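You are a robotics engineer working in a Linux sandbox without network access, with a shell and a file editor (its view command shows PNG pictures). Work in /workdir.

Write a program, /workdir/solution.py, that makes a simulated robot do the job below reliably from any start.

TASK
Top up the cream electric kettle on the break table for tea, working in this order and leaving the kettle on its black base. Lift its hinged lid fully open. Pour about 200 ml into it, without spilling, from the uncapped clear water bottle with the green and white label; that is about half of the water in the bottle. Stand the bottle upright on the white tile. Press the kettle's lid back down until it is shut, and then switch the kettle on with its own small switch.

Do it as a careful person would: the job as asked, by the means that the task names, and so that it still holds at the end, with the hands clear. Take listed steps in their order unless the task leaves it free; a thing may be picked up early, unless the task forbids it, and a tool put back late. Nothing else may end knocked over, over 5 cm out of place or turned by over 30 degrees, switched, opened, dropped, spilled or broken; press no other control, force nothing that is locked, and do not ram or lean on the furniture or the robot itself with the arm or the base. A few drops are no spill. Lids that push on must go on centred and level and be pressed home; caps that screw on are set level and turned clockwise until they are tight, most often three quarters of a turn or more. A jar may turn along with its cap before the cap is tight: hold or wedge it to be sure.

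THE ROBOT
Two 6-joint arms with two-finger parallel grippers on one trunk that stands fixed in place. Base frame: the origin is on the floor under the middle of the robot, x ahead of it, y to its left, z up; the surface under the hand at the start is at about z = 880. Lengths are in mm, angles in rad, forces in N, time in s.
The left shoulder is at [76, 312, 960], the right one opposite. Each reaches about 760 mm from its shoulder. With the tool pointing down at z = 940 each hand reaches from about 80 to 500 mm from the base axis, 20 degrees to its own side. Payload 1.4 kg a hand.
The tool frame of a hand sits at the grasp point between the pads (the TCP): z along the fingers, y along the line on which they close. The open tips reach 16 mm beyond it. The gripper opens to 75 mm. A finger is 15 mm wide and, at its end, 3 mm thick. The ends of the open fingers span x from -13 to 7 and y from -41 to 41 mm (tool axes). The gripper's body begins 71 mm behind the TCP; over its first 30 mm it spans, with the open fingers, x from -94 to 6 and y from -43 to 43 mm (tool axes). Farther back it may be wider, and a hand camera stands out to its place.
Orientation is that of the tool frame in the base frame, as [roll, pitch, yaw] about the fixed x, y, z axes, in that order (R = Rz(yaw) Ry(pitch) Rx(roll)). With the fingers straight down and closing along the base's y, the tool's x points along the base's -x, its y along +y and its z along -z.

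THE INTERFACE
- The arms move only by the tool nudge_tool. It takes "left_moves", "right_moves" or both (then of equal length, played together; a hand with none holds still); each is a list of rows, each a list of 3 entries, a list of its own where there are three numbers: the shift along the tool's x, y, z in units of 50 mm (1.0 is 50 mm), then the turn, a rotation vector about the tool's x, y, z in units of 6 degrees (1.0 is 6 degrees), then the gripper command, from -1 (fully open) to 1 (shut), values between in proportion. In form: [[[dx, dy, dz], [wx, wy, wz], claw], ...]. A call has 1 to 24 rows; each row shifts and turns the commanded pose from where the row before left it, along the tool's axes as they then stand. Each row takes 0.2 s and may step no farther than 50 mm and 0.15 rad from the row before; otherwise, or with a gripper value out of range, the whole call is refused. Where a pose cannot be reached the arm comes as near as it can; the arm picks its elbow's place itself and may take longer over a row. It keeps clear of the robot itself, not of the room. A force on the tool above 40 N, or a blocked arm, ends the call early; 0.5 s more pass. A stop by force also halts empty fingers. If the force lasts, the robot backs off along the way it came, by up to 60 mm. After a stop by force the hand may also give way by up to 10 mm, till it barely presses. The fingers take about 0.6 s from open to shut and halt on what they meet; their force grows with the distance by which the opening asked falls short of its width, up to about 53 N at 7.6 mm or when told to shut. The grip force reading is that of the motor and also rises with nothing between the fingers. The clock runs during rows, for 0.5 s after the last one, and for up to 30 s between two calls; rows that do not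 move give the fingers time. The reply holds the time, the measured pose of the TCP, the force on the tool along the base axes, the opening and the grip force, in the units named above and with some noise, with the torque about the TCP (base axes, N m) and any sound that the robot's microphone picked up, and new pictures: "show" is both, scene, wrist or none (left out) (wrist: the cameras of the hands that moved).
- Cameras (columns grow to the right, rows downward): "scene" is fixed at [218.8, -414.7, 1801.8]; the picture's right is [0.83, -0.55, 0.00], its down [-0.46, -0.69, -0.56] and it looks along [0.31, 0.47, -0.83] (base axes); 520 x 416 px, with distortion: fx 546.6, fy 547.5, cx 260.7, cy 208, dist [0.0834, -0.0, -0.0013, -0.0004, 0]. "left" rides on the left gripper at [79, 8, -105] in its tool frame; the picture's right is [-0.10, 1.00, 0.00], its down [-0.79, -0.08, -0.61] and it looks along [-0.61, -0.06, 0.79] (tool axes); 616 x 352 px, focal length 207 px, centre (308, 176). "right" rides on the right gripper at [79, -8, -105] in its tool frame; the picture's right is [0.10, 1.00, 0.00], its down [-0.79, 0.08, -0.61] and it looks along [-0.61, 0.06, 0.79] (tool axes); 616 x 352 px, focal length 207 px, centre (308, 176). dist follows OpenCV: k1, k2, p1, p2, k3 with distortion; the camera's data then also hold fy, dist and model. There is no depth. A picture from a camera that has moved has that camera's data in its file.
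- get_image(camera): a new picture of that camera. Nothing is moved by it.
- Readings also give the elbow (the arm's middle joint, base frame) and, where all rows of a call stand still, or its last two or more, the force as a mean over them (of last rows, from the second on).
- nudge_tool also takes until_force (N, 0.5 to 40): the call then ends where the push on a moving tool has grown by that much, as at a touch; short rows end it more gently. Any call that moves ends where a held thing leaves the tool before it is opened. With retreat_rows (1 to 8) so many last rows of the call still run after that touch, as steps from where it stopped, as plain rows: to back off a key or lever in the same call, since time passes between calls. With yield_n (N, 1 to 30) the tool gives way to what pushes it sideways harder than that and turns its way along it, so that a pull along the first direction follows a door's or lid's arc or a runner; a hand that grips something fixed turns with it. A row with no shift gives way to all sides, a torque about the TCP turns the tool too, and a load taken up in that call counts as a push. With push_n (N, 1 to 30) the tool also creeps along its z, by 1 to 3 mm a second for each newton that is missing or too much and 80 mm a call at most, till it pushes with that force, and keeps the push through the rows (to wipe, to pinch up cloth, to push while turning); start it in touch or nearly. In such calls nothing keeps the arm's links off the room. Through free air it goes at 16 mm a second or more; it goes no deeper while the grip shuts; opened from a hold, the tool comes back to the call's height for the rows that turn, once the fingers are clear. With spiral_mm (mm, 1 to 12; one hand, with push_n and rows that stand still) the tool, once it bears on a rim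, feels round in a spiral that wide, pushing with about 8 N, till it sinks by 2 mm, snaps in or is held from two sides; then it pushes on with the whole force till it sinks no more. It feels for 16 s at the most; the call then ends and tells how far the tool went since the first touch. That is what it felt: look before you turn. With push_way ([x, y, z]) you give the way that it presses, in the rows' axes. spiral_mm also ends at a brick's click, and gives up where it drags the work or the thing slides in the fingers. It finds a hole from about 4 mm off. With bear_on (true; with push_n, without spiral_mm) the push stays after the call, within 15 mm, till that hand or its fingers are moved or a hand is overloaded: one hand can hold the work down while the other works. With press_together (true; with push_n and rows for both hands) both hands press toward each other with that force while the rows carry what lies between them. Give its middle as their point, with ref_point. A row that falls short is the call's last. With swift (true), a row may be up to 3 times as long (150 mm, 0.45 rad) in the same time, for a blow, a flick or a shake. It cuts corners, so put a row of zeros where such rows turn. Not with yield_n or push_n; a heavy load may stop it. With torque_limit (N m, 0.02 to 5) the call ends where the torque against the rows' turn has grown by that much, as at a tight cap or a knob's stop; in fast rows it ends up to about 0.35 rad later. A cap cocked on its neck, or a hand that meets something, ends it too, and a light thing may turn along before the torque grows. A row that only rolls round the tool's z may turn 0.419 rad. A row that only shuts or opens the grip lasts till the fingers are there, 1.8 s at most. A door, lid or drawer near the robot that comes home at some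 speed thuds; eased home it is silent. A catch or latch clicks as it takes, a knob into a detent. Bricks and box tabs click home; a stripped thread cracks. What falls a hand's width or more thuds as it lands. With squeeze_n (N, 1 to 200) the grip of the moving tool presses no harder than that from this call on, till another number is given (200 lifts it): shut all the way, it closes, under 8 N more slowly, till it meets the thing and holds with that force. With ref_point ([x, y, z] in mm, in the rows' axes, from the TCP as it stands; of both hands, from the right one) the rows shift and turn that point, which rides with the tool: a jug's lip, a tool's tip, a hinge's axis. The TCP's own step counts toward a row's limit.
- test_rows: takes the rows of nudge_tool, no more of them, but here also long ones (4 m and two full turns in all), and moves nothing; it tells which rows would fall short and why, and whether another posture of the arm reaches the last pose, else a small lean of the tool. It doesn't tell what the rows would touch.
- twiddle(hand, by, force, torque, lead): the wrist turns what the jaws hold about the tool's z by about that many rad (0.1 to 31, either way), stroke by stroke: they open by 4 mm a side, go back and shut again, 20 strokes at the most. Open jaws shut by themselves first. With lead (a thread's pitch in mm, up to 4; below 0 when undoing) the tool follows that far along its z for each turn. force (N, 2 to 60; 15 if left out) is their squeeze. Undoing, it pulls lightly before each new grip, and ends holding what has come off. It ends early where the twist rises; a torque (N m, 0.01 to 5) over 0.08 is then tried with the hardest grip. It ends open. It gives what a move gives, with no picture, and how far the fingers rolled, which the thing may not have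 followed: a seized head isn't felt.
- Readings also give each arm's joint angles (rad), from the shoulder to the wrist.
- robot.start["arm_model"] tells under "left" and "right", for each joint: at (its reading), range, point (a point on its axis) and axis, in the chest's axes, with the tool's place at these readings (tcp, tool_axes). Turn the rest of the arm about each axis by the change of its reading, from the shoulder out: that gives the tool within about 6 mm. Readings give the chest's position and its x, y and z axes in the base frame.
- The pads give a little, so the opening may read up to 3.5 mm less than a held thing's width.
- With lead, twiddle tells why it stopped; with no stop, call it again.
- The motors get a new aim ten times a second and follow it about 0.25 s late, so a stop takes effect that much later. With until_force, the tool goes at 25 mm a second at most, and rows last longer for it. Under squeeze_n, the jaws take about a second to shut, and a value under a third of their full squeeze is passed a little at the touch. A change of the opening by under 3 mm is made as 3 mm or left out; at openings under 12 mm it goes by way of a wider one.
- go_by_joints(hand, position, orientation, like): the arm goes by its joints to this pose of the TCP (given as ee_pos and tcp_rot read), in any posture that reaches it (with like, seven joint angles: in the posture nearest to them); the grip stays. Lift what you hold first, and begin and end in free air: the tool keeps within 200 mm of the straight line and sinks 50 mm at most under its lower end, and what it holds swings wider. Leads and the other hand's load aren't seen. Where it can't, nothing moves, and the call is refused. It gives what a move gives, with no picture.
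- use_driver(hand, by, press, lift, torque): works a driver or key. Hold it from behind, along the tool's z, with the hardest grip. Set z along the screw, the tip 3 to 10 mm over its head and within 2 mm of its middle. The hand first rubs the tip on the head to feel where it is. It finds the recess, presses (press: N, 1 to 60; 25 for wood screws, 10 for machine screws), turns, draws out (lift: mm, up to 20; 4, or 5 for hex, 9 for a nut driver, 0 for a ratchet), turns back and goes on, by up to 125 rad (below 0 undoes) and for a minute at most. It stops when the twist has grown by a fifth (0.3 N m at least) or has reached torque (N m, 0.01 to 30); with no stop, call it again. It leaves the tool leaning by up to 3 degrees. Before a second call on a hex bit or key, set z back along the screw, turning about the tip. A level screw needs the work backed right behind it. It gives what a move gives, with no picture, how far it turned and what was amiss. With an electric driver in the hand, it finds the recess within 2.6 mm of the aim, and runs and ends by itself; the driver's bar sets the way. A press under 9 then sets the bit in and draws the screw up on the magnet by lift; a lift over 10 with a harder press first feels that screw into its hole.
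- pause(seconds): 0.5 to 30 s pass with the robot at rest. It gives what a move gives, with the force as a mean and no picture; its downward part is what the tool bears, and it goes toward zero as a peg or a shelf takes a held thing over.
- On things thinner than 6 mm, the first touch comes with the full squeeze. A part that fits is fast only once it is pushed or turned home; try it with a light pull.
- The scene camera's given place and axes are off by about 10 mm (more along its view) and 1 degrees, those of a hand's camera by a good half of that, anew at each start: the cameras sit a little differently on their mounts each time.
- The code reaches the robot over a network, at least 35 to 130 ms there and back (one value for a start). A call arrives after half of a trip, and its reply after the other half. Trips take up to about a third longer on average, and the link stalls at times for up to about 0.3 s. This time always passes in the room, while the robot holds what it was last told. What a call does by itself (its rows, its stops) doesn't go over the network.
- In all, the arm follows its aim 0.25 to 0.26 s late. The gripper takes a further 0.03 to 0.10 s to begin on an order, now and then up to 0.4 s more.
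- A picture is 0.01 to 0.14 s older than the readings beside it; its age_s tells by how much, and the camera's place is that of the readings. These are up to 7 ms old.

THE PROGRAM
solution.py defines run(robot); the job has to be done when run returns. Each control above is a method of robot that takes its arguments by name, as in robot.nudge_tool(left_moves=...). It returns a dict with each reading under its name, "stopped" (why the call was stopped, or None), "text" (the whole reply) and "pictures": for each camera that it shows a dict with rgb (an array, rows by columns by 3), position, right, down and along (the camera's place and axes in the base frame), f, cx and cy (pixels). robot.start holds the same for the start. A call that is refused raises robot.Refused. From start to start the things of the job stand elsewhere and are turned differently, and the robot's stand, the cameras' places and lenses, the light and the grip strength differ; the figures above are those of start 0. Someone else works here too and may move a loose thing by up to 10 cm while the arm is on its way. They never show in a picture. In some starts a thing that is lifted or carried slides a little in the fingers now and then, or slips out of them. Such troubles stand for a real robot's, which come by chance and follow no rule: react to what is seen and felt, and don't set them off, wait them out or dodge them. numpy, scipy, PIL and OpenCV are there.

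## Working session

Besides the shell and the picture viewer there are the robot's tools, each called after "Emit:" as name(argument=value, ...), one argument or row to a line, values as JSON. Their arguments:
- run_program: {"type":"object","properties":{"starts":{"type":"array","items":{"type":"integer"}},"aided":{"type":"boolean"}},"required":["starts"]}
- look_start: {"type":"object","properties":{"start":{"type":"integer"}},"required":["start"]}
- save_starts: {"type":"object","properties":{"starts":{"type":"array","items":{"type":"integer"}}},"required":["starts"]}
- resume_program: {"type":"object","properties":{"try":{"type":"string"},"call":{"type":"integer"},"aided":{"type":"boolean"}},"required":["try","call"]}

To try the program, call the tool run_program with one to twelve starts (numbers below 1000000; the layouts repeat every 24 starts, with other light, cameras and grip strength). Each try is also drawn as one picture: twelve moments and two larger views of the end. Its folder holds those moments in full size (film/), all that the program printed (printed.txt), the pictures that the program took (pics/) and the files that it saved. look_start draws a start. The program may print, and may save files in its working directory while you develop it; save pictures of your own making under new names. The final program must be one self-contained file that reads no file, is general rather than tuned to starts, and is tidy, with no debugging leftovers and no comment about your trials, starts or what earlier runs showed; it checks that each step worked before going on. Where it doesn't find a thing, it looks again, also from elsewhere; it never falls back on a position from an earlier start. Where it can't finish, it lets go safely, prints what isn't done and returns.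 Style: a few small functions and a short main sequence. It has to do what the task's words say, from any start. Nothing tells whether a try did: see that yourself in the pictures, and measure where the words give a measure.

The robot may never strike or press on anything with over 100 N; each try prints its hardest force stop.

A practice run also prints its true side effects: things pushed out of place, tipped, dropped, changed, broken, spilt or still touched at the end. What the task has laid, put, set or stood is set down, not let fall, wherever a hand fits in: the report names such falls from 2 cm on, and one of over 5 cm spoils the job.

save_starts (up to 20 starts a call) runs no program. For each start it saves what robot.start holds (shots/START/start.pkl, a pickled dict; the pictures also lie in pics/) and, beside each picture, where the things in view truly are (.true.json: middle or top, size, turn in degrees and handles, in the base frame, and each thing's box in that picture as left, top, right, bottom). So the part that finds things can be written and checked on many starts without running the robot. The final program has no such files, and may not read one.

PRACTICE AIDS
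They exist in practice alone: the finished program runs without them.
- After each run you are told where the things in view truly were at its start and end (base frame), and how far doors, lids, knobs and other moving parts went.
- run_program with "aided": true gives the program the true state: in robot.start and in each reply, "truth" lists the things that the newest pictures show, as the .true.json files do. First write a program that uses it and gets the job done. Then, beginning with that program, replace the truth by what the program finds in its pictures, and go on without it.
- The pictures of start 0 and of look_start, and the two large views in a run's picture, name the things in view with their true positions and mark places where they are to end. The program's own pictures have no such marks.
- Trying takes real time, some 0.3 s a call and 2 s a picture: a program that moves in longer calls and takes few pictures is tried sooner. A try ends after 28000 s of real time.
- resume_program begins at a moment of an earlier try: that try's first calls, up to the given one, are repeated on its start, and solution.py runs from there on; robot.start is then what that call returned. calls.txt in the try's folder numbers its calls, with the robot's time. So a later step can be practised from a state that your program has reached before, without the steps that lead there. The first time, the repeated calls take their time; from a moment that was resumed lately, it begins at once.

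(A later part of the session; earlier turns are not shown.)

Emit:
run_program(
  starts=[70010,410014],
)

```text
start 70010: the program ran to its end; ended at 471 s after 394 calls; force stops 0; side effects: none; picture: runs/032_start70010/film.png
truly, at the start (base frame, mm): kettle lid middle [771.0, -205.0, 1095.0], turned to -0.0 degrees (shut 0.0, open 82.0); water bottle middle [623.0, -99.0, 986.0], turned -51.0 degrees; kettle middle [770.0, -233.0, 994.0], turned -90.0 degrees; white wall tile middle [456.0, -112.0, 884.0], turned -39.0 degrees; kettle switch middle [673.0, -258.0, 918.0], turned to 0.0 degrees (shut 0.0, open 14.0); enamel mug middle [490.0, 270.0, 920.0], turned -120.0 degrees; teaspoon middle [500.0, 420.0, 887.0], turned -170.0 degrees; enamel mug middle [490.0, 130.0, 920.0], turned -180.0 degrees; microwave door middle [378.0, -594.0, 1021.0], turned to 0.0 degrees (shut 0.0, open 100.0); dish towel middle [663.0, 347.0, 881.0], its own corners [[593.0, 451.0, 881.0], [587.0, 254.0, 881.0], [725.0, 246.0, 881.0], [732.0, 443.0, 881.0]], 100% lying open; ham sandwich middle [650.0, 480.0, 898.0]; paper cup middle [670.0, 50.0, 936.0], turned -180.0 degrees
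truly, at the end (base frame, mm): kettle lid middle [772.0, -205.0, 1095.0], turned to -0.0 degrees (shut 0.0, open 82.0); water bottle middle [455.0, -114.0, 994.0], turned -63.0 degrees; kettle middle [771.0, -233.0, 994.0], turned -91.0 degrees; white wall tile middle [456.0, -112.0, 884.0], turned -39.0 degrees; kettle switch middle [675.0, -254.0, 909.0], turned to 14.0 degrees (shut 0.0, open 14.0); enamel mug middle [490.0, 130.0, 920.0], turned -180.0 degrees; enamel mug middle [490.0, 270.0, 920.0], turned -120.0 degrees; teaspoon middle [500.0, 420.0, 887.0], turned -170.0 degrees
truly, parts that move: kettle lid turns from 0 (shut) to 82 (open) degrees: -0 at the start, -0 to 82 on the way, -0 at the end; kettle switch turns from 0 (shut) to 14 (open) degrees: 0 at the start, 0 to 14 on the way, 14 at the end; microwave door turns from 0 (shut) to 100 (open) degrees: 0 at the start, 0 to 0 on the way, 0 at the end; radio tuning knob turns from 0 (shut) to 270 (open) degrees: 0 at the start, 0 to 0 on the way, 0 at the end; radio volume knob turns from 0 (shut) to 270 (open) degrees: 0 at the start, 0 to 0 on the way, 0 at the end
TROUBLE the right arm cannot reach far enough {'left': 75.0, 'right': 58.2} poured 118.40602022647585
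Done: about 194 ml poured, the lid is shut and the kettle is on.

start 410014: the program ran to its end; ended at 391 s after 308 calls; force stops 0; side effects: none; picture: runs/032_start410014/film.png
truly, at the start (base frame, mm): kettle lid middle [721.0, -205.0, 1095.0], turned to -0.0 degrees (shut 0.0, open 82.0); water bottle middle [511.0, -52.0, 986.0], turned -16.0 degrees; kettle middle [720.0, -233.0, 994.0], turned -90.0 degrees; white wall tile middle [462.0, -220.0, 884.0], turned -46.0 degrees; kettle switch middle [623.0, -258.0, 918.0], turned to 0.0 degrees (shut 0.0, open 14.0); teaspoon middle [450.0, 420.0, 887.0], turned -170.0 degrees; kettle base middle [720.0, -202.0, 891.0], turned -90.0 degrees; enamel mug middle [440.0, 270.0, 920.0], turned -120.0 degrees; microwave door middle [328.0, -594.0, 1021.0], turned to 0.0 degrees (shut 0.0, open 100.0); microwave cord middle [785.0, -430.0, 909.0]; microwave plug middle [878.0, -380.0, 1050.0], turned -90.0 degrees; paper cup middle [620.0, 50.0, 936.0], turned -180.0 degrees; ham sandwich middle [600.0, 480.0, 898.0]; kettle cord middle [849.0, -144.0, 919.0]; enamel mug middle [440.0, 130.0, 920.0], turned -180.0 degrees; dish towel middle [613.0, 347.0, 881.0], its own corners [[543.0, 451.0, 881.0], [537.0, 254.0, 881.0], [675.0, 246.0, 881.0], [682.0, 443.0, 881.0]], 100% lying open
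truly, at the end (base frame, mm): kettle lid middle [722.0, -208.0, 1095.0], turned to -0.0 degrees (shut 0.0, open 82.0); water bottle middle [459.0, -224.0, 994.0], turned -33.0 degrees; kettle middle [721.0, -236.0, 994.0], turned -92.0 degrees; white wall tile middle [462.0, -220.0, 884.0], turned -46.0 degrees; kettle switch middle [624.0, -256.0, 909.0], turned to 14.0 degrees (shut 0.0, open 14.0); enamel mug middle [440.0, 130.0, 920.0], turned -180.0 degrees; enamel mug middle [440.0, 270.0, 920.0], turned -120.0 degrees; teaspoon middle [450.0, 420.0, 887.0], turned -170.0 degrees
truly, parts that move: kettle lid turns from 0 (shut) to 82 (open) degrees: -0 at the start, -0 to 82 on the way, -0 at the end; kettle switch turns from 0 (shut) to 14 (open) degrees: 0 at the start, 0 to 14 on the way, 14 at the end; microwave door turns from 0 (shut) to 100 (open) degrees: 0 at the start, 0 to 0 on the way, 0 at the end; radio tuning knob turns from 0 (shut) to 270 (open) degrees: 0 at the start, 0 to 0 on the way, 0 at the end; radio volume knob turns from 0 (shut) to 270 (open) degrees: 0 at the start, 0 to 0 on the way, 0 at the end
Done: about 211 ml poured, the lid is shut and the kettle is on.
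```

```bash
cd /workdir && cp final.py solution.py && for d in runs/032_start*; do echo == $d $(wc -l < $d/calls.txt); awk '{k=substr($NF,1,2); if(k=="nu")k="n"; else if(k=="go")k="J"; else if(k=="ge")k="I"; else if(k=="pa")k="P"; else if(k=="te")k="t"; printf "%s",k} END{print ""}' $d/calls.txt; done; sed -n 1,345p solution.py
```

```text
== runs/032_start410014 308
nnnJnJIInJnJIInJnJIInJnJIInJnJIInJInnnnnnnnnnnnnnnnnnnJIIIInIInJIInnIInnnIJJJJJJIIJJJJJJJJJJJJJJJJJJJJJJJJJJJIIJJJJJJIIJJJJJJJJJJJJJJJJJJJJJPJJJJJJJJJJJIIJJJJJJJJJJJJJJJJJJJJJJJIIJJJJJJIIJJJJJJJJJJJJJJJJJJJJJJPJJJJJJJJJJJIIJJJJJJJJJJJJJJJJJJJJJJJIIJJJJJJJJIIJJJJJnJnnIInJIInnJInnnnnnnnnnnnnnJIInJInnnnnnnnInJ
== runs/032_start70010 394
nnnJnJIInJnJIInJnJIInJnJIInJnJIInJInnnnnnnnnnnnnnnnnJIIIInIInJIInnnIInnnIJJJJJJJIIJJJJJJJJJJJJJJJJJJJJJJJJJJIIJJJJJJIIJJJJJJJJJJJJJJJJJJJJJJPJJJJJJJJJJJIIJJJJJJJJJJJJJJJJJJJJJJJIIPJJJJJJJJJJJnJnnJnJJnJnJnJIInJnJIIIIIInJIInnnIInnnIJJJJJJIIJJJJJJJJJJJJJJJJJJJJJJJJJIIJJJJJJIIJJJJJJJJJJJJJJJJJJJJJPJJJJJJJJJJJIIJJJJJJJJJJJJJJJJJJJJJJJIIJJJJJJJIIJJJJJJnJnnIInJIInnJInnnnnnnnnnnnnnJIInJInnnnnnnnnInJ
"""Top up the kettle: open its lid, pour 200 ml from the bottle, stand the bottle
on the tile, shut the lid and switch the kettle on.

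Lengths are in mm, angles in rad, forces in N; poses are 4 x 4 matrices. Outlines of
the things are fitted to the hand cameras' pictures, which also calibrates the arms.
"""
from collections import namedtuple
from copy import copy
from itertools import product

import cv2
import numpy as np
from scipy.interpolate import interp1d
from scipy.spatial.transform import Rotation

DEG = np.pi / 180
X, Y, Z = np.eye(3)
inv, norm = np.linalg.inv, np.linalg.norm

SIDES = ("left", "right")
TABLE = 880.0
GRAM = 9.81e-3


class Trouble(Exception):
    """A step did not work."""


class NoWay(Trouble):
    """No hand can get to a thing."""


# ---------------------------------------------------------------- geometry

def pose(position=(0, 0, 0), turn=(0, 0, 0)):
    """The pose, or stack of poses, with this position and rotation vector."""
    position, turn = np.broadcast_arrays(position, turn)
    out = np.tile(np.eye(4), position.shape[:-1] + (1, 1))
    matrices = Rotation.from_rotvec(np.array(turn, float).reshape(-1, 3)).as_matrix()
    out[..., :3, :3], out[..., :3, 3] = matrices.reshape(position.shape + (3,)), position
    return out


def place(frame, points):
    return np.asarray(points) @ frame[..., :3, :3].swapaxes(-1, -2) + frame[..., None, :3, 3]


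def turn_of(matrices):
    rotation = matrices[..., :3, :3]
    return Rotation.from_matrix(rotation.reshape(-1, 3, 3)).as_rotvec().reshape(rotation.shape[:-1])


def swing(point, turn):
    """A rotation about an axis through the point."""
    return pose(point, turn) @ pose(-np.asarray(point))


def aim(position, yaw, pitch, roll=0):
    """A tool pose that heads to yaw and points down by pitch, in degrees."""
    return pose(position, yaw * DEG * Z) @ pose(turn=(90 + pitch) * DEG * Y) @ pose(turn=roll * DEG * Z)


class Chain:
    """The kinematics of one arm. Every method also takes stacks of postures or poses."""
    JOINTS = [0, 1, 3, 4, 5, 6]

    def __init__(self, model, chest):
        self.at, self.limits, points, axes = (np.array(model[key], float)[self.JOINTS]
                                              for key in ("at", "range", "point", "axis"))
        self.easy = self.limits + [0.06, -0.06]
        self.easy[2, 0] = 0.45
        self.points, self.axes = points + chest, axes / norm(axes, axis=1, keepdims=True)
        self.twists = np.zeros((6, 4, 4))
        self.twists[:, :3, :3] = np.cross(np.eye(3), self.axes[:, None])
        self.twists[:, :3, 3] = np.cross(self.points, self.axes)
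        self.home = pose(np.add(model["tcp"], chest),
                         Rotation.from_matrix(np.transpose(model["tool_axes"])).as_rotvec())

    def forward(self, q):
        """The tool's pose, and a point on each joint's axis and its direction."""
        angle = (q - self.at)[..., None, None]
        links = np.eye(4) + np.sin(angle) * self.twists + (1 - np.cos(angle)) * (self.twists @ self.twists)
        for i in range(1, 6):
            links[..., i, :, :] = links[..., i - 1, :, :] @ links[..., i, :, :]
        points = place(links, self.points[:, None])[..., 0, :]
        axes = (links[..., :3, :3] @ self.axes[..., None])[..., 0]
        return links[..., 5, :, :] @ self.home, points, axes

    def tool(self, q):
        return self.forward(q)[0]

    def solve(self, goal, seed=(0, 0.5, 1.3, 0, 1.57, 0), limits=None):
        """The posture for a tool pose, short of the joints' ends and of full stretch, and by how many mm it misses."""
        low, high = (self.easy if limits is None else limits).T
        q = np.broadcast_to(seed, goal.shape[:-2] + (6,))
        for _ in range(60):
            tool, points, axes = self.forward(q)
            error = np.concatenate([(goal - tool)[..., :3, 3], 200 * turn_of(goal @ inv(tool))], -1)[..., None]
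            if abs(error).max() < 0.01:
                break
            slope = np.concatenate([np.cross(axes, tool[..., None, :3, 3] - points), 200 * axes], -1)
            damping = (25 + (error ** 2).sum(-2, keepdims=True) / 2) * np.eye(6)
            for _ in range(2):
                step = np.linalg.solve(slope @ slope.swapaxes(-1, -2) + damping, slope @ error)[..., 0]
                slope = slope * ~((q <= low) & (step < 0) | (q >= high) & (step > 0))[..., None]
            q = np.clip(q + step / np.maximum(1, abs(step).max(-1, keepdims=True) / 0.3), low, high)
        return q, norm(error[..., 0], axis=-1)


# ---------------------------------------------------------------- what things look like

# Colours are given as brightness and yellowness.
BLACK, DARK, CREAM, WHITE, CLEAR, YELLOW = (35, 0), (80, 5), (190, 45), (215, 10), (150, 30), (150, 170)
WALL, WOOD = (175, 10), (145, 85)

HINGE, KNOB, RIM = np.array([(0, -62, 215), (0, 13, 234), (-45, 20, 214)], float)
LID_OPEN = 82
SWITCH, SWITCH_LAMP = np.array([-99, -57, 42.]), np.array([-92, -53, 34.])
BOTTLE_TOP, TILE_TOP = 213, 8
GRIP_HEIGHT = 110
GRIP = aim((6, 0, GRIP_HEIGHT), 0, 8)  # the tool's pose on the bottle
LABEL = np.array([(-32 * np.cos(a), 32 * np.sin(a), z)
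                  for z in np.arange(58, 118, 1.5) for a in np.linspace(-0.9, 0.9, 19)])


def loft(loops, colours, backdrop, frame=np.eye(4)):
    """Four-sided faces between loops of points, with a colour for each band of faces."""
    loops = place(frame, loops)
    bands, count = len(loops) - 1, loops.shape[1]
    ahead = np.roll(loops, -1, 1)
    corners = np.stack([loops[:-1], ahead[:-1], ahead[1:], loops[1:]], 2).reshape(-1, 4, 3)
    index = np.arange(bands * count).reshape(bands, count)
    below, beside = np.vstack([index[:1], index[:-1]]), np.roll(index, 1, 1)
    tint = np.broadcast_to(colours, (bands, 2)).repeat(count, 0) - backdrop
    return corners, np.stack([below, beside], -1).reshape(-1, 2), tint


def lathe(profile, colours, backdrop, frame=np.eye(4), count=40):
    angles = np.arange(count) * 2 * np.pi / count
    loops = [np.c_[r * np.cos(angles), r * np.sin(angles), np.full(count, z)] for r, z in profile]
    return loft(loops, colours, backdrop, frame)


def block(sections, colour, backdrop, frame=np.eye(4)):
    """A closed solid through rectangles (x from, x to, y from, y to, z)."""
    loops = np.array([[(a, c, z), (b, c, z), (b, d, z), (a, d, z)] for a, b, c, d, z in sections], float)
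    ends = loops[[0, -1]].mean(1, keepdims=True).repeat(4, 1)
    return loft(np.vstack([ends[:1], loops, ends[1:]]), colour, backdrop, frame)


def tube(path, radius, colour, backdrop):
    """A bar along a path of (y, z) points."""
    path, angles = np.c_[np.zeros(len(path)), path], np.arange(16)[:, None] * np.pi / 8
    across = np.cross(np.gradient(path, axis=0), X)
    across /= norm(across, axis=1, keepdims=True)
    return loft(path[:, None] + radius * (np.cos(angles) * X + np.sin(angles) * across[:, None]), colour, backdrop)


class Shape:
    """The faces of a thing, in its own frame."""

    def __init__(self, *parts):
        first = np.cumsum([0] + [len(part[0]) for part in parts])
        self.corners = np.vstack([part[0] for part in parts])
        self.neighbours = np.vstack([part[1] + offset for part, offset in zip(parts, first)])
        self.tint = np.vstack([part[2] for part in parts])
        self.middles = self.corners.mean(1)
        self.normals = np.cross(self.corners[:, 2] - self.corners[:, 0], self.corners[:, 3] - self.corners[:, 1])

    def facing(self, eye):
        return (self.normals * (eye - self.middles)).sum(1) > 0

    def outline(self, eye, spacing):
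        """Points on the edges seen from the eye, each edge's direction and the change of colour across it."""
        shown = self.tint * self.facing(eye)[:, None]
        contrast = shown[:, None] - shown[self.neighbours]
        face, side = np.nonzero(contrast.any(-1))
        start = self.corners[face, 3 * side]
        span = self.corners[face, 1 - side] - start
        length = norm(span, axis=1)
        run = np.cumsum(length)
        marks = np.arange(spacing / 2, length.sum() - 1e-6, spacing)
        edge = np.searchsorted(run, marks)
        way = span[edge] / length[edge, None]
        return start[edge] + span[edge] - way * (run[edge] - marks)[:, None], way, contrast[face, side][edge]


def lid_parts(angle):
    turned = swing(HINGE, angle * DEG * X)
    return (lathe([(0, 210.5), (58, 210.5), (58, 216.2), (40, 220.3), (0, 222.4)], BLACK, WALL, turned),
            lathe([(5, 222), (5, 232), (11, 234), (11, 239.4), (7, 240.8), (0, 240.8)], BLACK, WALL,
                  turned @ pose(KNOB * Y), 16))


def kettle_shape(lid_angle):
    """The kettle on its base, with its handle toward -y."""
    body = [(79.5, 31.4), (76.9, 57), (74.2, 82), (71.4, 108), (68.5, 133), (65.5, 159), (62.3, 184), (59, 210.4)]
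    handle = [(-59, 193.5), (-80, 193.5), (-97, 193.5), (-110, 190.5), (-119, 181), (-122.4, 168), (-125, 120),
              (-127.3, 87), (-124, 74), (-116, 64), (-104, 58), (-76, 50.5)]
    gauge = [[(-x, 27.5, z), (-x - 5, 3.5, z)] for x, z in ((73.3, 48), (69.2, 84), (64.8, 121), (60.2, 157.5))]
    return Shape(lathe([(0, 0), (89.5, 0), (89.5, 22), (79.5, 22), *body, (0, 210.4)],
                       [BLACK] * 4 + [CREAM] * 7 + [BLACK], WALL),
                 tube(handle, 11, BLACK, WALL), loft(gauge, DARK, CREAM), *lid_parts(lid_angle))


def bottle_shape():
    profile = [(0, 0), (28, 0), (31.3, 6), (31.3, 35), (32, 63), (32, 68), (32, 88), (32, 111),
               (32, 128.5), (25.8, 152), (19.4, 170), (15, 188), (15, 197.5), (15.4, 203), (15, BOTTLE_TOP)]
    colours = [CLEAR] * 4 + [DARK, WHITE, WHITE] + [CLEAR] * 5 + [YELLOW, CLEAR]
    return Shape(lathe(profile, colours, WOOD, count=24))


def tile_shape():
    return Shape(block([(-75, 75, -37.5, 37.5, z) for z in (0, TILE_TOP)], WHITE, WOOD))


def hand_shapes(opening):
    sections, half = [(-47, 5.7, 20.9, -45), (-26.4, 5.4, 7.4, -12), (-6.5, 5.4, 2.6, 14.8)], max(opening / 2 + 30, 45)
    fingers = [block([(a, b, *sorted([side * opening / 2, side * (opening / 2 + thick)]), z)
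                      for a, b, thick, z in sections], BLACK, WALL) for side in (-1, 1)]
    palm = block([(-94, 7, -half, half, z) for z in (-120, -70, -44)], BLACK, WALL)
    return {"fingers": Shape(*fingers), "palm": Shape(palm)}


# ---------------------------------------------------------------- driving an arm

class Arm:
    """One arm. Its joints are soft, so each command is offset by the give that the load will cause."""
    STIFFNESS = np.array([80, 80, 80, 10, 10, 10]) * 1000.0

    def __init__(self, robot, side):
        self.robot, self.side = robot, side
        self.chain = Chain(robot.start["arm_model"][side], robot.start["chest position"])
        self.heard, self.errors, self.trim = "", np.zeros(6), np.zeros(6)
        self.read(robot.start)
        self.command, self.goal, self.grip = self.reading, self.reading, -1.0
        self.weight, self.centre, self.push = 0, np.zeros(3), 0
        camera, picture = np.eye(4), robot.start["pictures"][side]
        camera[:3] = np.transpose([picture[key] for key in ("right", "down", "along", "position")])
        seat = inv(self.chain.tool(self.reading)) @ camera
        self.seat = pose(seat[:3, 3], turn_of(seat))

    def read(self, reply):
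        """The tool's pose is read more steadily than the joints are, so the posture is taken from it."""
        tool = pose(reply[self.side + "_ee_pos"], Rotation.from_euler("xyz", reply[self.side + "_tcp_rot"]).as_rotvec())
        joints = np.array(reply[self.side + "_joint angles"])[Chain.JOINTS]
        self.reading = self.chain.solve(tool, joints, joints[:, None] + [-0.05, 0.05])[0]
        self.opening = reply[self.side + "_opening"]
        self.heard += " ".join(line for line in reply["text"].splitlines() if line.startswith("heard"))

    @property
    def posture(self):
        return self.reading + self.errors

    @property
    def tool(self):
        return self.chain.tool(self.posture)

    def levers(self, q, spot):
        """The torque at each joint that holds up one newton at a spot in the tool's frame."""
        tool, points, axes = self.chain.forward(q)
        return np.cross(axes, place(tool, [spot]) - points)[..., 2]

    def commands(self, q):
        torque = self.weight * self.levers(q, self.centre) - self.push * self.levers(q, np.zeros(3))
        return np.clip(q - self.errors + self.trim + torque / self.STIFFNESS, *(self.chain.limits + [0.01, -0.01]).T)

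    def play(self, commands, still=2, **options):
        """Go through the commands row by row."""
        tools = self.chain.tool(np.vstack([self.command, commands]))
        rows = [[(move[:3, 3] / 50).tolist(), (turn_of(move) / (6 * DEG)).tolist(), self.grip]
                for move in inv(tools[:-1]) @ tools[1:]] + [[[0, 0, 0], [0, 0, 0], self.grip]] * still
        self.check(self.robot.nudge_tool(**{self.side + "_moves": rows}, **options), commands[-1])

    def jump(self, command):
        """Send the arm to a nearby command by its joints. This also clears the errors that rows add up."""
        tool = self.chain.tool(command)
        try:
            reply = self.robot.go_by_joints(hand=self.side, position=tool[:3, 3].tolist(),
                                            orientation=Rotation.from_matrix(tool[:3, :3]).as_euler("xyz").tolist(),
                                            like=np.insert(command, 2, 0).tolist())
        except self.robot.Refused:
            return self.play(command[None])
        self.check(reply, command)

    def check(self, reply, command):
        """Did the arm get there? Rows also end as blocked where it merely sags or pushes, so the lag decides."""
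        self.read(reply)
        self.command, stopped = command, reply["stopped"] or "out of reach" in reply["text"] and "out of reach"
        lag = norm((self.chain.tool(command) - self.chain.tool(self.reading))[:3, 3])
        if stopped and "blocked" in stopped and lag < 25 + 20 * self.push:
            self.command = self.reading
        elif stopped or lag > 50 + 10 * (self.weight + self.push):
            self.trim, self.push, self.goal = np.zeros(6), 0, self.posture
            self.command = self.commands(self.goal)
            raise Trouble(f"the {self.side} arm stopped early: {stopped or 'it is held up'}")

    def drive(self, postures, speed):
        """Go through the postures at up to speed mm a row. A loaded arm sags too far for rows: it goes by joints."""
        self.goal = postures[-1]
        commands = np.vstack([self.command, self.commands(postures)])
        tools = self.chain.tool(commands)
        moves = inv(tools[:-1]) @ tools[1:]
        run = np.r_[0, np.cumsum(np.maximum(norm(moves[:, :3, 3], axis=1), 300 * norm(turn_of(moves), axis=1)) + 1e-6)]
        along = interp1d(run / run[-1], commands, axis=0)
        if self.weight:
            for mark in np.linspace(0, 1, int(run[-1] / speed / 2) + 2)[1:]:
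                self.jump(along(mark))
            return
        calls = int(run[-1] / speed / 14) + 1
        ease = np.linspace(0, 1, int(1.5 * run[-1] / speed / calls) + 2)[1:]
        for call in range(calls):
            self.play(along((call + ease ** 2 * (3 - 2 * ease)) / calls))

    def follow(self, poses, speed=12):
        """Take the tool through poses that lie close together."""
        postures, misses = self.chain.solve(np.reshape(poses, (-1, 4, 4)), self.posture)
        if misses.max() > 6:
            raise Trouble(f"the {self.side} arm cannot reach far enough")
        self.drive(postures, speed)

    def slide(self, goal, speed=12):
        """Take the tool along a straight line."""
        start = self.chain.tool(self.goal)
        steps = np.linspace(0, 1, 6)[1:, None]
        self.follow(pose(start[:3, 3] + steps * (goal - start)[:3, 3], steps * turn_of(goal @ inv(start)))
                    @ pose(turn=turn_of(start)), speed)

    def settle(self, within=1.5):
        """Make up for the joints' friction till the tool is where it was sent."""
        for _ in range(4):
            if norm((self.tool - self.chain.tool(self.goal))[:3, 3]) < within:
                break
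            self.trim = (self.trim + 0.7 * (self.goal - self.posture)).clip(-0.05, 0.05)
            self.drive(self.goal[None], 10)

    def set_grip(self, opening, squeeze=200):
        self.grip = 1 - opening / 37.5
        self.play(self.command[None], still=6, squeeze_n=squeeze)

    def weigh(self, repeats=10):
        """The load in grams, from the wrist's give. Nodding it up and down cancels the joint's friction."""
        rest, gives = self.command, []
        for way in (1, -1) * repeats:
            self.jump(rest + [0, 0, 0, way * 1.6 * DEG, 0, 0])
```

```bash
cd /workdir && ls -la . dev | head -120; cat build.sh; cat dev/level.py | head -40
```

```text
.:
total 152
drwxr-xr-x   9 agent agent  4096 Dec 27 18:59 .
drwxr-xr-x  22 root  root   4096 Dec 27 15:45 ..
-rw-r--r--   1 agent agent   248 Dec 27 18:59 build.sh
drwxr-xr-x   3 agent agent  4096 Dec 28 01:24 dev
-rw-r--r--   1 agent agent 56386 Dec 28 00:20 final.py
drwxr-xr-x   2 agent agent  4096 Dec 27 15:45 pics
drwxr-xr-x 124 agent agent  4096 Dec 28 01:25 runs
drwxr-xr-x  26 agent agent  4096 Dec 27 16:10 shots
-rw-r--r--   1 agent agent 56386 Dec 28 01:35 solution.py
drwxr-xr-x   2 agent agent  4096 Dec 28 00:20 src
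drwxr-xr-x   3 agent agent  4096 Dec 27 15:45 start0
drwxr-xr-x   2 agent agent  4096 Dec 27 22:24 v

dev:
total 2140
drwxr-xr-x 3 agent agent    4096 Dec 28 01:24 .
drwxr-xr-x 9 agent agent    4096 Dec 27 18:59 ..
-rw-r--r-- 1 agent agent    1208 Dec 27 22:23 audit.py
-rw-r--r-- 1 agent agent    1175 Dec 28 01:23 audit31.py
-rw-r--r-- 1 agent agent    5214 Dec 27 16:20 ba.py
-rw-r--r-- 1 agent agent    1880 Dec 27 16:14 base0.py
-rw-r--r-- 1 agent agent    4567 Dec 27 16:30 base1.py
-rw-r--r-- 1 agent agent     916 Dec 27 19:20 calls.py
-rw-r--r-- 1 agent agent    1104 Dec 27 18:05 cmp.py
-rw-r--r-- 1 agent agent     307 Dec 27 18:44 ed.py
-rw-r--r-- 1 agent agent    2259 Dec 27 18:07 exp1.py
-rw-r--r-- 1 agent agent    1824 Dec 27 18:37 exp2.py
-rw-r--r-- 1 agent agent   56231 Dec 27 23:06 final_v024.py
-rw-r--r-- 1 agent agent    3952 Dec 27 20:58 hook.py
-rw-r--r-- 1 agent agent    1167 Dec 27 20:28 inject.py
-rw-r--r-- 1 agent agent     959 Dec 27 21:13 kfit.py
-rw-r--r-- 1 agent agent    2349 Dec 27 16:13 kin.py
-rw-r--r-- 1 agent agent    1121 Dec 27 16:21 lag.py
-rw-r--r-- 1 agent agent    2054 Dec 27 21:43 level.py
-rw-r--r-- 1 agent agent    1800 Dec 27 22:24 levels.py
-rw-r--r-- 1 agent agent    1034 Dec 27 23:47 levels2.py
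-rw-r--r-- 1 agent agent    1117 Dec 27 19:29 lid.py
-rw-r--r-- 1 agent agent     369 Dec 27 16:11 mont.py
-rw-r--r-- 1 agent agent     710 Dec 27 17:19 mont2.py
-rw-r--r-- 1 agent agent    1995 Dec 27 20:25 moved.py
-rw-r--r-- 1 agent agent    1741 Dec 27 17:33 off.py
-rw-r--r-- 1 agent agent    1209 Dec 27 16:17 ov.py
-rw-r--r-- 1 agent agent    1036 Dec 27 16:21 ov2.py
-rw-r--r-- 1 agent agent    1510 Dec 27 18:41 ov3.py
-rw-r--r-- 1 agent agent    2094 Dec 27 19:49 plan.py
-rw-r--r-- 1 agent agent    1012 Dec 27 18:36 plot.py
-rw-r--r-- 1 agent agent     808 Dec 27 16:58 reach.py
-rw-r--r-- 1 agent agent    2229 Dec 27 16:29 rect.py
-rw-r--r-- 1 agent agent     320 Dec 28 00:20 regrip.py
-rw-r--r-- 1 agent agent 1953641 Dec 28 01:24 regrip31.png
-rw-r--r-- 1 agent agent    1443 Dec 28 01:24 regrip31.py
-rw-r--r-- 1 agent agent     858 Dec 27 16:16 sheet.py
drwxr-xr-x 2 agent agent    4096 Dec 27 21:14 src_023
-rw-r--r-- 1 agent agent    1053 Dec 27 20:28 summ.py
-rw-r--r-- 1 agent agent    1395 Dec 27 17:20 survey.py
-rw-r--r-- 1 agent agent    1043 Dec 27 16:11 tab.py
-rw-r--r-- 1 agent agent     815 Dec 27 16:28 tags.py
-rw-r--r-- 1 agent agent    1100 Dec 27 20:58 tilts.py
-rw-r--r-- 1 agent agent     763 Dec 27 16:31 wan.py
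cd /workdir; cat src/[a-f]_*.py > final.py
{ cat final.py; echo; echo "HOOKED=[n for n in 'survey swing_lid take_bottle pour tip_bottle stand_on_tile set_down switch_on let_go put_back'.split() if n in globals()]"; cat dev/hook.py; } > solution.py
"level.py run before after: height rings over the bottle in two pictures"
import sys,json,glob
exec(open('/workdir/final.py').read())
from scipy.optimize import least_squares
def fitcam(path,base):
    j=json.load(open(path+'.json')); rgb=cv2.imread(path+'.png')[...,::-1]
    cam=np.eye(4); cam[:3]=np.transpose([j[k] for k in('right','down','along','position')])
    v=View('right',dict(j,rgb=rgb)); sh=bottle_shape(); fr=inv(cam)@pose(base); cover=np.full(v.size[::-1],np.inf,np.float32)
    _,px,_,sl=v.outline(sh,fr,cover); s=v.best_shift(px,sl,40)[1]
    c=place(fr,[100*Z])[0]; d=c/norm(c); p2=np.r_[(v.pixels(c)+s-v.centre)/v.focal,1]; p2/=norm(p2); fr=pose(turn=np.cross(d,p2))@fr
    for near in (5,4,3,2,2):
        pts,px,n,sl=v.outline(sh,fr,cover); o,cl=v.edges(px,n,sl,near); t=px+n*o[:,None]
        f=lambda x:fr@pose(100*Z)@pose(x[:3],x[3:])@pose(-100*Z)
        r=least_squares(lambda x:np.r_[cl*((v.pixels(place(f(x),pts))-t)*n).sum(1),x[:3]/10,x[3:]/(1*DEG)],np.zeros(6),loss='cauchy'); fr=f(r.x)
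    return v,rgb,fr
def crop(path,base,zs,r=30.5,K=9):
    v,rgb,fr=fitcam(path,base); c=v.pixels(place(fr,[np.mean(zs)*Z]))[0]; S=50; o=c.round()-S
    im=cv2.warpAffine(rgb[...,::-1],np.array([[K,0,-K*o[0]],[0,K,-K*o[1]]],float),(2*S*K,2*S*K),flags=cv2.INTER_CUBIC); im2=im.copy()
    for z in zs:
        a=np.linspace(0,2*np.pi,60); p=(v.pixels(place(fr,np.c_[r*np.cos(a),r*np.sin(a),a*0+z]))-o)*K
        for q in p: cv2.circle(im2,tuple(int(x) for x in q),1,(0,0,255),-1)
    im,im2=[np.ascontiguousarray(i[::-1,::-1]) for i in(im,im2)]
    for z in zs:
        a=np.linspace(0,2*np.pi,60); p=2*S*K-(v.pixels(place(fr,np.c_[r*np.cos(a),r*np.sin(a),a*0+z]))-o)*K; q=p[p[:,1].argmin()]
        cv2.putText(im2,str(z),(int(q[0]),int(q[1])),0,.5,(255,0,0),2)
    return im,im2
if __name__=='__main__':
    d='/workdir/runs/024_start100/pics/'
    a=crop(d+'301_right',(364,-159,888),[60,70,80,90,111]); b=crop(d+'072_right',(540,-171,880),[111,125,135,145])
    cv2.imwrite('/workdir/v/lv.png',np.vstack([np.hstack(a),np.hstack(b)]))
```

```bash
cd /workdir && cat dev/plan.py; cat dev/regrip.py; cat dev/inject.py; cat dev/hook.py; cat dev/ed.py; ls src shots; sed -n 345,460p final.py
```

```text
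"offline: plan every step on true layouts"
import pickle,sys,time; sys.path.insert(0,'/workdir/dev')
from tab import truth
exec(open('/workdir/final.py').read()); np.set_printoptions(precision=1,suppress=True,linewidth=200)
class Stop(Exception): pass
for n in map(int,sys.argv[1:]):
    R=type('R',(),{})(); R.start=pickle.load(open(f'/workdir/shots/{n}/start.pkl','rb')); c=Cell(R); c.poured=0; T=truth(n); k=T['kettle']['centre']; t=T['white wall tile']; out=[]; t0=time.time(); worst=[]
    def drive(a,q,sp): a.reading=a.goal=q[-1]
    Arm.drive=drive; Arm.set_grip=lambda a,o,squeeze=0: setattr(a,'opening',o if o else 59 if squeeze==24 else 20 if squeeze==10 else 0); Arm.weigh=lambda a:W.pop(0); W=[420,270,220]; Arm.jump=lambda a,q:0; c.views=[0]; c.track_bottle=lambda v:1; c.label_prints=lambda v,h:[0]; Arm.read0=getattr(Arm,'read0',Arm.read); R.pause=lambda seconds:None; c.arms['left'].read=c.arms['right'].read=lambda r:0
    c.photograph=lambda *a:0; c.find=c.confirm=lambda n:1; c.lid_angle=lambda:c.lid; c.lamp_is_lit=lambda:1; c.calibrate_cameras=lambda:0
    def route(a,g):
        p=Cell.route(c,a,g); r=c.clearance(a,p,a.opening,c.hold(a)); worst.append(r[1:-1].min()); 
        if a.chain.tool(g)[2,3]<1176 or a.chain.tool(g)[0,3]>420: z=a.chain.tool(g)[:3,2]; out.append('%s y%d p%d j3 %.1f c%d/%d l%d'%(a.side[0].upper(),np.arctan2(z[1],z[0])/DEG,-np.arcsin(z[2])/DEG,g[2],r[-1].min(),r.min(),norm(np.diff(a.chain.tool(p)[:,:3,3],axis=0),axis=1).sum()))
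        return p
    c.route=route
    try:
        raise_arms(c); [look_from(c,a,LOOKOUTS[0]) for a in c.arms.values()]
        c.belief=c.belief.reset('kettle',[k[0],k[1]+31,880,0,0,0],[0]*6).tied('room','kettle').reset('bottle',[*T['water bottle']['centre'][:2],880,0,0,0],[0]*6).reset('tile',[*t['centre'][:2],880,0,0,t['yaw']*DEG],[0]*6); c.known={'kettle','bottle','tile'}
        survey(c,['kettle'],8); set_lid(c,LID_OPEN); pour(c); stand_on_tile(c); set_lid(c,0); switch_on(c)
    except Trouble as e: out.append('FAIL '+str(e))
    print(n,' | '.join(out),'worst %d'%min(worst),'%.0fs'%(time.time()-t0))
# forced regrips after the n-th tip, to exercise the restart
_weigh_bottle = weigh_bottle; TIPS = []; _tip = tip_bottle
def tip_bottle(*a): _tip(*a); TIPS.append(1)
def weigh_bottle(cell, arm):
    r = _weigh_bottle(cell, arm)
    if TIPS and cell.poured < 185: TIPS.clear(); raise Trouble("forced regrip")
    return r

# ======== injected troubles
ONCE = set()
def once(k):
    if k in ONCE: return False
    ONCE.add(k); dbg('INJECT', k); return True
def shift(c, n, d):
    m = c.belief.mean.copy(); m[c.belief.part[n]][:3] += d; c.accept(c.belief.but(m, c.belief.cov))
_approach = approach
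def approach(cell, name, *a, **k):
    if name == 'bottle' and once('bottle moved'): shift(cell, 'bottle', [-55, -25, 0])
    r = _approach(cell, name, *a, **k)
    if name == 'kettle' and cell.robot.tag == 'switch_on' and once('switch missed'): shift(cell, 'kettle', [-28, 0, 0]); UNDO.append([28, 0, 0])
    if name == 'kettle' and cell.robot.tag == 'swing_lid' and once('knob missed'): shift(cell, 'kettle', [0, 0, 25]); UNDO.append([0, 0, -25])
    return r
UNDO = []
_look_from = look_from
def look_from(cell, *a):
    while UNDO: shift(cell, 'kettle', UNDO.pop())
    return _look_from(cell, *a)
_sg = Arm.set_grip
def sg(a, opening, squeeze=200):
    return _sg(a, opening, 1 if squeeze == 24 and once('weak grip') else squeeze)
Arm.set_grip = sg
_ctt = carry_to_tile
def carry_to_tile(cell, arm):
    if once('tile moved'): shift(cell, 'tile', [20, 60, 0])
    return _ctt(cell, arm)


# ======== development hooks
import pickle, time, traceback, functools
np.set_printoptions(precision=1, suppress=True, linewidth=200)
LOG = []; CELL = []; T0 = time.time()
def dbg(*a):
    print(*a, file=open('dbg.txt', 'a'))
def state():
    c = CELL[0]
    return dict(mean=c.belief.mean.copy(), cov=c.belief.cov.copy(), known=set(c.known), carried=dict(c.carried), lid=c.lid,
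                arms={s: dict(reading=a.reading, opening=a.opening, goal=a.goal, command=a.command, errors=a.errors, weight=a.weight, trim=a.trim) for s, a in c.arms.items()})
class Spy:
    def __init__(s, robot):
        s.r = robot; s.start = robot.start; s.Refused = robot.Refused; s.tag = ''; s.n = 0; LOG.append(dict(robot.start, tag='start'))
    def __getattr__(s, name):
        def call(**kw):
            if name == "pause" and s.tag == "tip_bottle" and 'truth' in s.start: dbg('   TRUE', [(t['tilt'], t['centre']) for t in s.get_image(camera='left').get('truth', []) if t['name'] == 'water bottle'])
            try: r = getattr(s.r, name)(**kw)
            except s.Refused as e: dbg('REFUSED', name, str(e)[:300]); raise
            s.n += 1; LOG.append(dict(r, tag=s.tag, call=name, kw=kw, state=state()))
            if r.get('stopped'): dbg('STOPPED', r['stopped'])
            for l in r['text'].split('\n'):
                if 'heard' in l or 'short' in l: dbg('   >>', s.n, l[:200])
            return r
        return call
def wrap(owner, name, say):
    f = getattr(owner, name) if owner else globals()[name]
    @functools.wraps(f)
    def g(*a, **k):
        if not owner: dbg(f'== {name} call {len(LOG)} real {time.time()-T0:.0f}'); CELL[0].robot.tag = name
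        r = f(*a, **k)
        if say: dbg(f'  {len(LOG)-1} {name}', say(r, *a, **k))
        return r
    setattr(owner, name, g) if owner else globals().__setitem__(name, g)
def err(r, a, *x, **k): return f"{a.side[0]} p {a.tool[:3,3].round()} err {(a.tool-a.chain.tool(a.goal))[:3,3]} rot {turn_of(a.tool@inv(a.chain.tool(a.goal)))/DEG}"
def where(c, n): return f"{c.belief[n][:3]} {c.belief[n][3:]/DEG}"
wrap(Scene, 'find', lambda r, c, n: f"{n} {r} {where(c,n)}")
_fit = Scene.fit
def fit(c, n, shape, covers, prior, reach=None):
    r = _fit(c, n, shape, covers, prior, reach)
    if 'fingers' not in n or r[0] < .45: dbg(f"      fit {n} {''.join(v.side[0] for v in covers)} {'' if reach is None else 'r%d'%reach} {r[0]:.2f}", *([r[1][n][:3], r[1][n][3:]/DEG] if n in prior.part else []))
    LOG[-1].setdefault('fits', []).append((n, r[0], r[1].mean, reach))
    return r
Scene.fit = fit
wrap(Scene, 'lid_angle', lambda r, c: r); wrap(Scene, 'lamp_is_lit', lambda r, c: r)
wrap(Arm, 'follow', err); wrap(Arm, 'settle', err); wrap(Arm, 'weigh', lambda r, *a: round(r)); wrap(Arm, 'set_grip', lambda r, a, *x, **k: a.opening)
wrap(Cell, 'route', lambda r, c, a, g: f"{a.side[0]} to {a.chain.tool(g)[:3,3].round()} q {g.round(2).tolist()} clear {c.clearance(a,r,a.opening,c.hold(a)).min(1)[[0,-1]]} min {c.clearance(a,r,a.opening,c.hold(a)).min():.0f}")
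wrap(Scene, 'track_bottle', lambda r, c, v: f"{(c.label_prints(v,c.carried['bottle'][1][None])@c.label)[0]:.2f} {r} slid {place(GRIP@c.carried['bottle'][1],[90*Z])[0]-90*Z} {turn_of(GRIP@c.carried['bottle'][1])/DEG}")
for n in HOOKED: wrap(None, n, (lambda r, c, a, h, t: f"asked {t:.1f} poured before {c.poured:.0f}") if n == 'tip_bottle' else None)
STEPS = [(n, globals().get(f.__name__, f)) for n, f in STEPS]
_tinit = Trouble.__init__
def tinit(s, *a): _tinit(s, *a); dbg('TROUBLE', len(LOG), *a)
Trouble.__init__ = tinit
_init = Cell.__init__
def init(c, robot): _init(c, robot); CELL.append(c)
Cell.__init__ = init
_run = run
def run(robot):
    try: _run(Spy(robot))
    except Exception: dbg(traceback.format_exc()); print(traceback.format_exc()[-400:])
    finally:
        dbg('end real %.0f' % (time.time() - T0), 'errors', {s: a.errors / DEG for s, a in CELL[0].arms.items()}); pickle.dump(LOG, open('log.pkl', 'wb'))
def edit(p,*pairs):
    p='/workdir/src/'+p; s=open(p).read()
    for a,b in pairs:
        if isinstance(a,tuple):
            i=s.index(a[0]); j=s.index(a[1],i) if a[1] else len(s); s=s[:i]+b+s[j:]
        else:
            assert s.count(a)==1,(p,a,s.count(a)); s=s.replace(a,b)
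    open(p,'w').write(s)
shots:
0
1
10
11
12
13
14
15
16
17
18
19
2
20
21
22
23
3
4
5
6
7
8
9

src:
a_geom.py
b_shapes.py
c_arm.py
d_see.py
e_plan.py
f_task.py
            self.jump(rest + [0, 0, 0, way * 1.6 * DEG, 0, 0])
            gives.append((self.command - self.reading)[3])
        self.jump(rest)
        return np.mean(gives) * self.STIFFNESS[3] / self.levers(self.posture, self.centre)[3] / GRAM

    def balls(self, q, opening):
        """Centres and radii of balls that enclose the arm and its hand."""
        tool, points, _ = self.chain.forward(q)
        links = [points[..., i, :] * (1 - t) + points[..., i + 1, :] * t for i in (1, 2) for t in np.arange(1, 6) / 5]
        half = opening / 2
        hand = np.array([(x, side * y, z, r) for side in (-1, 1) for x, y, z, r in (
            (-3, half + 2, 7, 9), (-10, half + 4, -12, 16), (-20, half + 9, -38, 24), (-16, half + 8, -65, 25),
            (-48, half + 8, -65, 25), (-72, 20, -88, 28), (-20, 20, -90, 28))]
            + [(-44, 0, -130, 40), (30, 0, -125, 20), (79, self.seat[1, 3], -110, 24)])
        centres = np.concatenate([np.stack(links, -2), points[..., 4:, :], place(tool, hand[:, :3])], -2)
        return centres, np.r_[[42] * 12, hand[:, 3]]


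# ---------------------------------------------------------------- seeing

def sample(image, pixels):
    pixels = pixels.astype(np.float32)
    return cv2.remap(image, pixels[..., 0], pixels[..., 1], cv2.INTER_LINEAR)


class View:
    """A hand camera's picture, as slopes of brightness and yellowness."""

    def __init__(self, side, picture):
        self.side, self.focal = side, picture["f"]
        self.centre = np.array([picture["cx"], picture["cy"]]) - 0.5
        rgb = picture["rgb"].astype(np.float32)
        self.size = np.array(rgb.shape[1::-1])
        colour = np.dstack([rgb.mean(2), rgb[..., 0] - rgb[..., 2]]) * (200 / float(np.percentile(rgb, 90)))
        smooth = cv2.GaussianBlur(rgb, (0, 0), 1.2) + 15
        self.yellowness, self.greenness = colour[..., 1].copy(), np.log(smooth[..., 1] / smooth[..., 0])
        self.sharp, soft = (np.dstack([cv2.Sobel(cv2.GaussianBlur(colour, (0, 0), blur), -1, *way, scale=1 / 8)
                                       for way in ((1, 0), (0, 1))]) for blur in (0.5, 1.3))
        self.soft = soft / np.sqrt((soft ** 2).sum(2, keepdims=True) + 5 ** 2)

    def pixels(self, points):
        """Where points, given in the camera's frame, lie in the picture."""
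        return points[..., :2] / np.maximum(points[..., 2:], 10) * self.focal + self.centre

    def depths(self, shapes):
        """A depth picture of shapes that stand at the given poses before the camera."""
        depth = np.full(self.size[::-1], np.inf, np.float32)
        faces = np.vstack([place(frame, shape.corners[shape.facing(inv(frame)[:3, 3])]) for shape, frame in shapes])
        faces = faces[faces[..., 2].min(1) > 10]
        far, corners = faces[..., 2].max(1), np.rint(self.pixels(faces)).astype(np.int32)
        for i in np.argsort(-far):
            cv2.fillConvexPoly(depth, corners[i], far[i])
        return depth

    def outline(self, shape, frame, cover):
        """The shape's visible outline: points, pixels, normals and the slopes expected there."""
        distance = norm(place(frame, shape.middles[::8]), axis=1).mean()
        points, ways, contrast = shape.outline(inv(frame)[:3, 3], 2.5 * distance / self.focal)
        seen = place(frame, points)
        pixels = self.pixels(seen)
        along = self.pixels(place(frame, points + ways)) - pixels
        stretch = norm(along, axis=1, keepdims=True)
        normals = along[:, ::-1] * [1, -1] / (stretch + 1e-9)
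        weight = np.minimum(stretch * distance / self.focal, 1) / np.maximum(norm(contrast, axis=1, keepdims=True), 70)
        slopes = (normals[:, :, None] * (contrast * weight)[:, None]).reshape(-1, 4)
        column, row = np.rint(pixels.clip(0, self.size - 1)).astype(int).T
        visible = ((pixels > 3) & (pixels < self.size - 4)).all(1) & (seen[:, 2] > 30)
        visible &= cover[row, column] > seen[:, 2] - 5
        return points[visible], pixels[visible], normals[visible], slopes[visible]

    def best_shift(self, pixels, slopes, reach):
        """How well an outline fits the picture at best when shifted by up to reach pixels, and that shift."""
        if len(pixels) < 10:
            return 0, np.zeros(2)
        steps = np.arange(-(reach // 2), reach // 2 + 1) * 2
        shifts = np.stack(np.meshgrid(steps, steps), -1).reshape(-1, 2)
        fits = sample(self.soft, pixels + shifts[:, None]).reshape(len(shifts), -1) @ slopes.ravel()
        return fits.max(), shifts[fits.argmax()]

    def edges(self, pixels, normals, slopes, reach):
        """How far along its normal each outline point finds its edge, and how clearly (0 to 1)."""
        steps = np.arange(-reach, reach + 0.1, 0.5)
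        found = sample(self.sharp, pixels[:, None] + steps[:, None] * normals[:, None])
        response = (found * slopes[:, None]).sum(-1)
        rows = np.arange(len(pixels))
        best = (response * np.exp(-0.5 * (steps / reach) ** 2)).argmax(1).clip(1, len(steps) - 2)
        before, peak, after = (response[rows, best + k] for k in (-1, 0, 1))
        offsets = steps[best] + (0.25 * (after - before) / np.maximum(2 * peak - before - after, 1e-6)).clip(-0.5, 0.5)
        return offsets, np.maximum(peak, 0) / np.hypot(norm(found[rows, best], axis=1), 8)


class Belief:
    """Mean and covariance of all that is uncertain, six numbers for each name."""

    def __init__(self, names):
        self.part = {name: slice(6 * i, 6 * i + 6) for i, name in enumerate(names)}
        self.mean, self.cov = np.zeros(6 * len(names)), np.zeros((6 * len(names),) * 2)

    def __getitem__(self, name):
        return self.mean[..., self.part[name]]

    def frame(self, name):
        return pose(self[name][..., :3], self[name][..., 3:])

    def but(self, mean, cov):
        other = copy(self)
        other.mean, other.cov = mean, cov
        return other

    def loosened(self, name, spread):
        cov = self.cov.copy()
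        cov[self.part[name], self.part[name]] += np.diag(np.square(spread))
        return self.but(self.mean, cov)

    def reset(self, name, value, spread):
        mean, cov, part = self.mean.copy(), self.cov.copy(), self.part[name]
```

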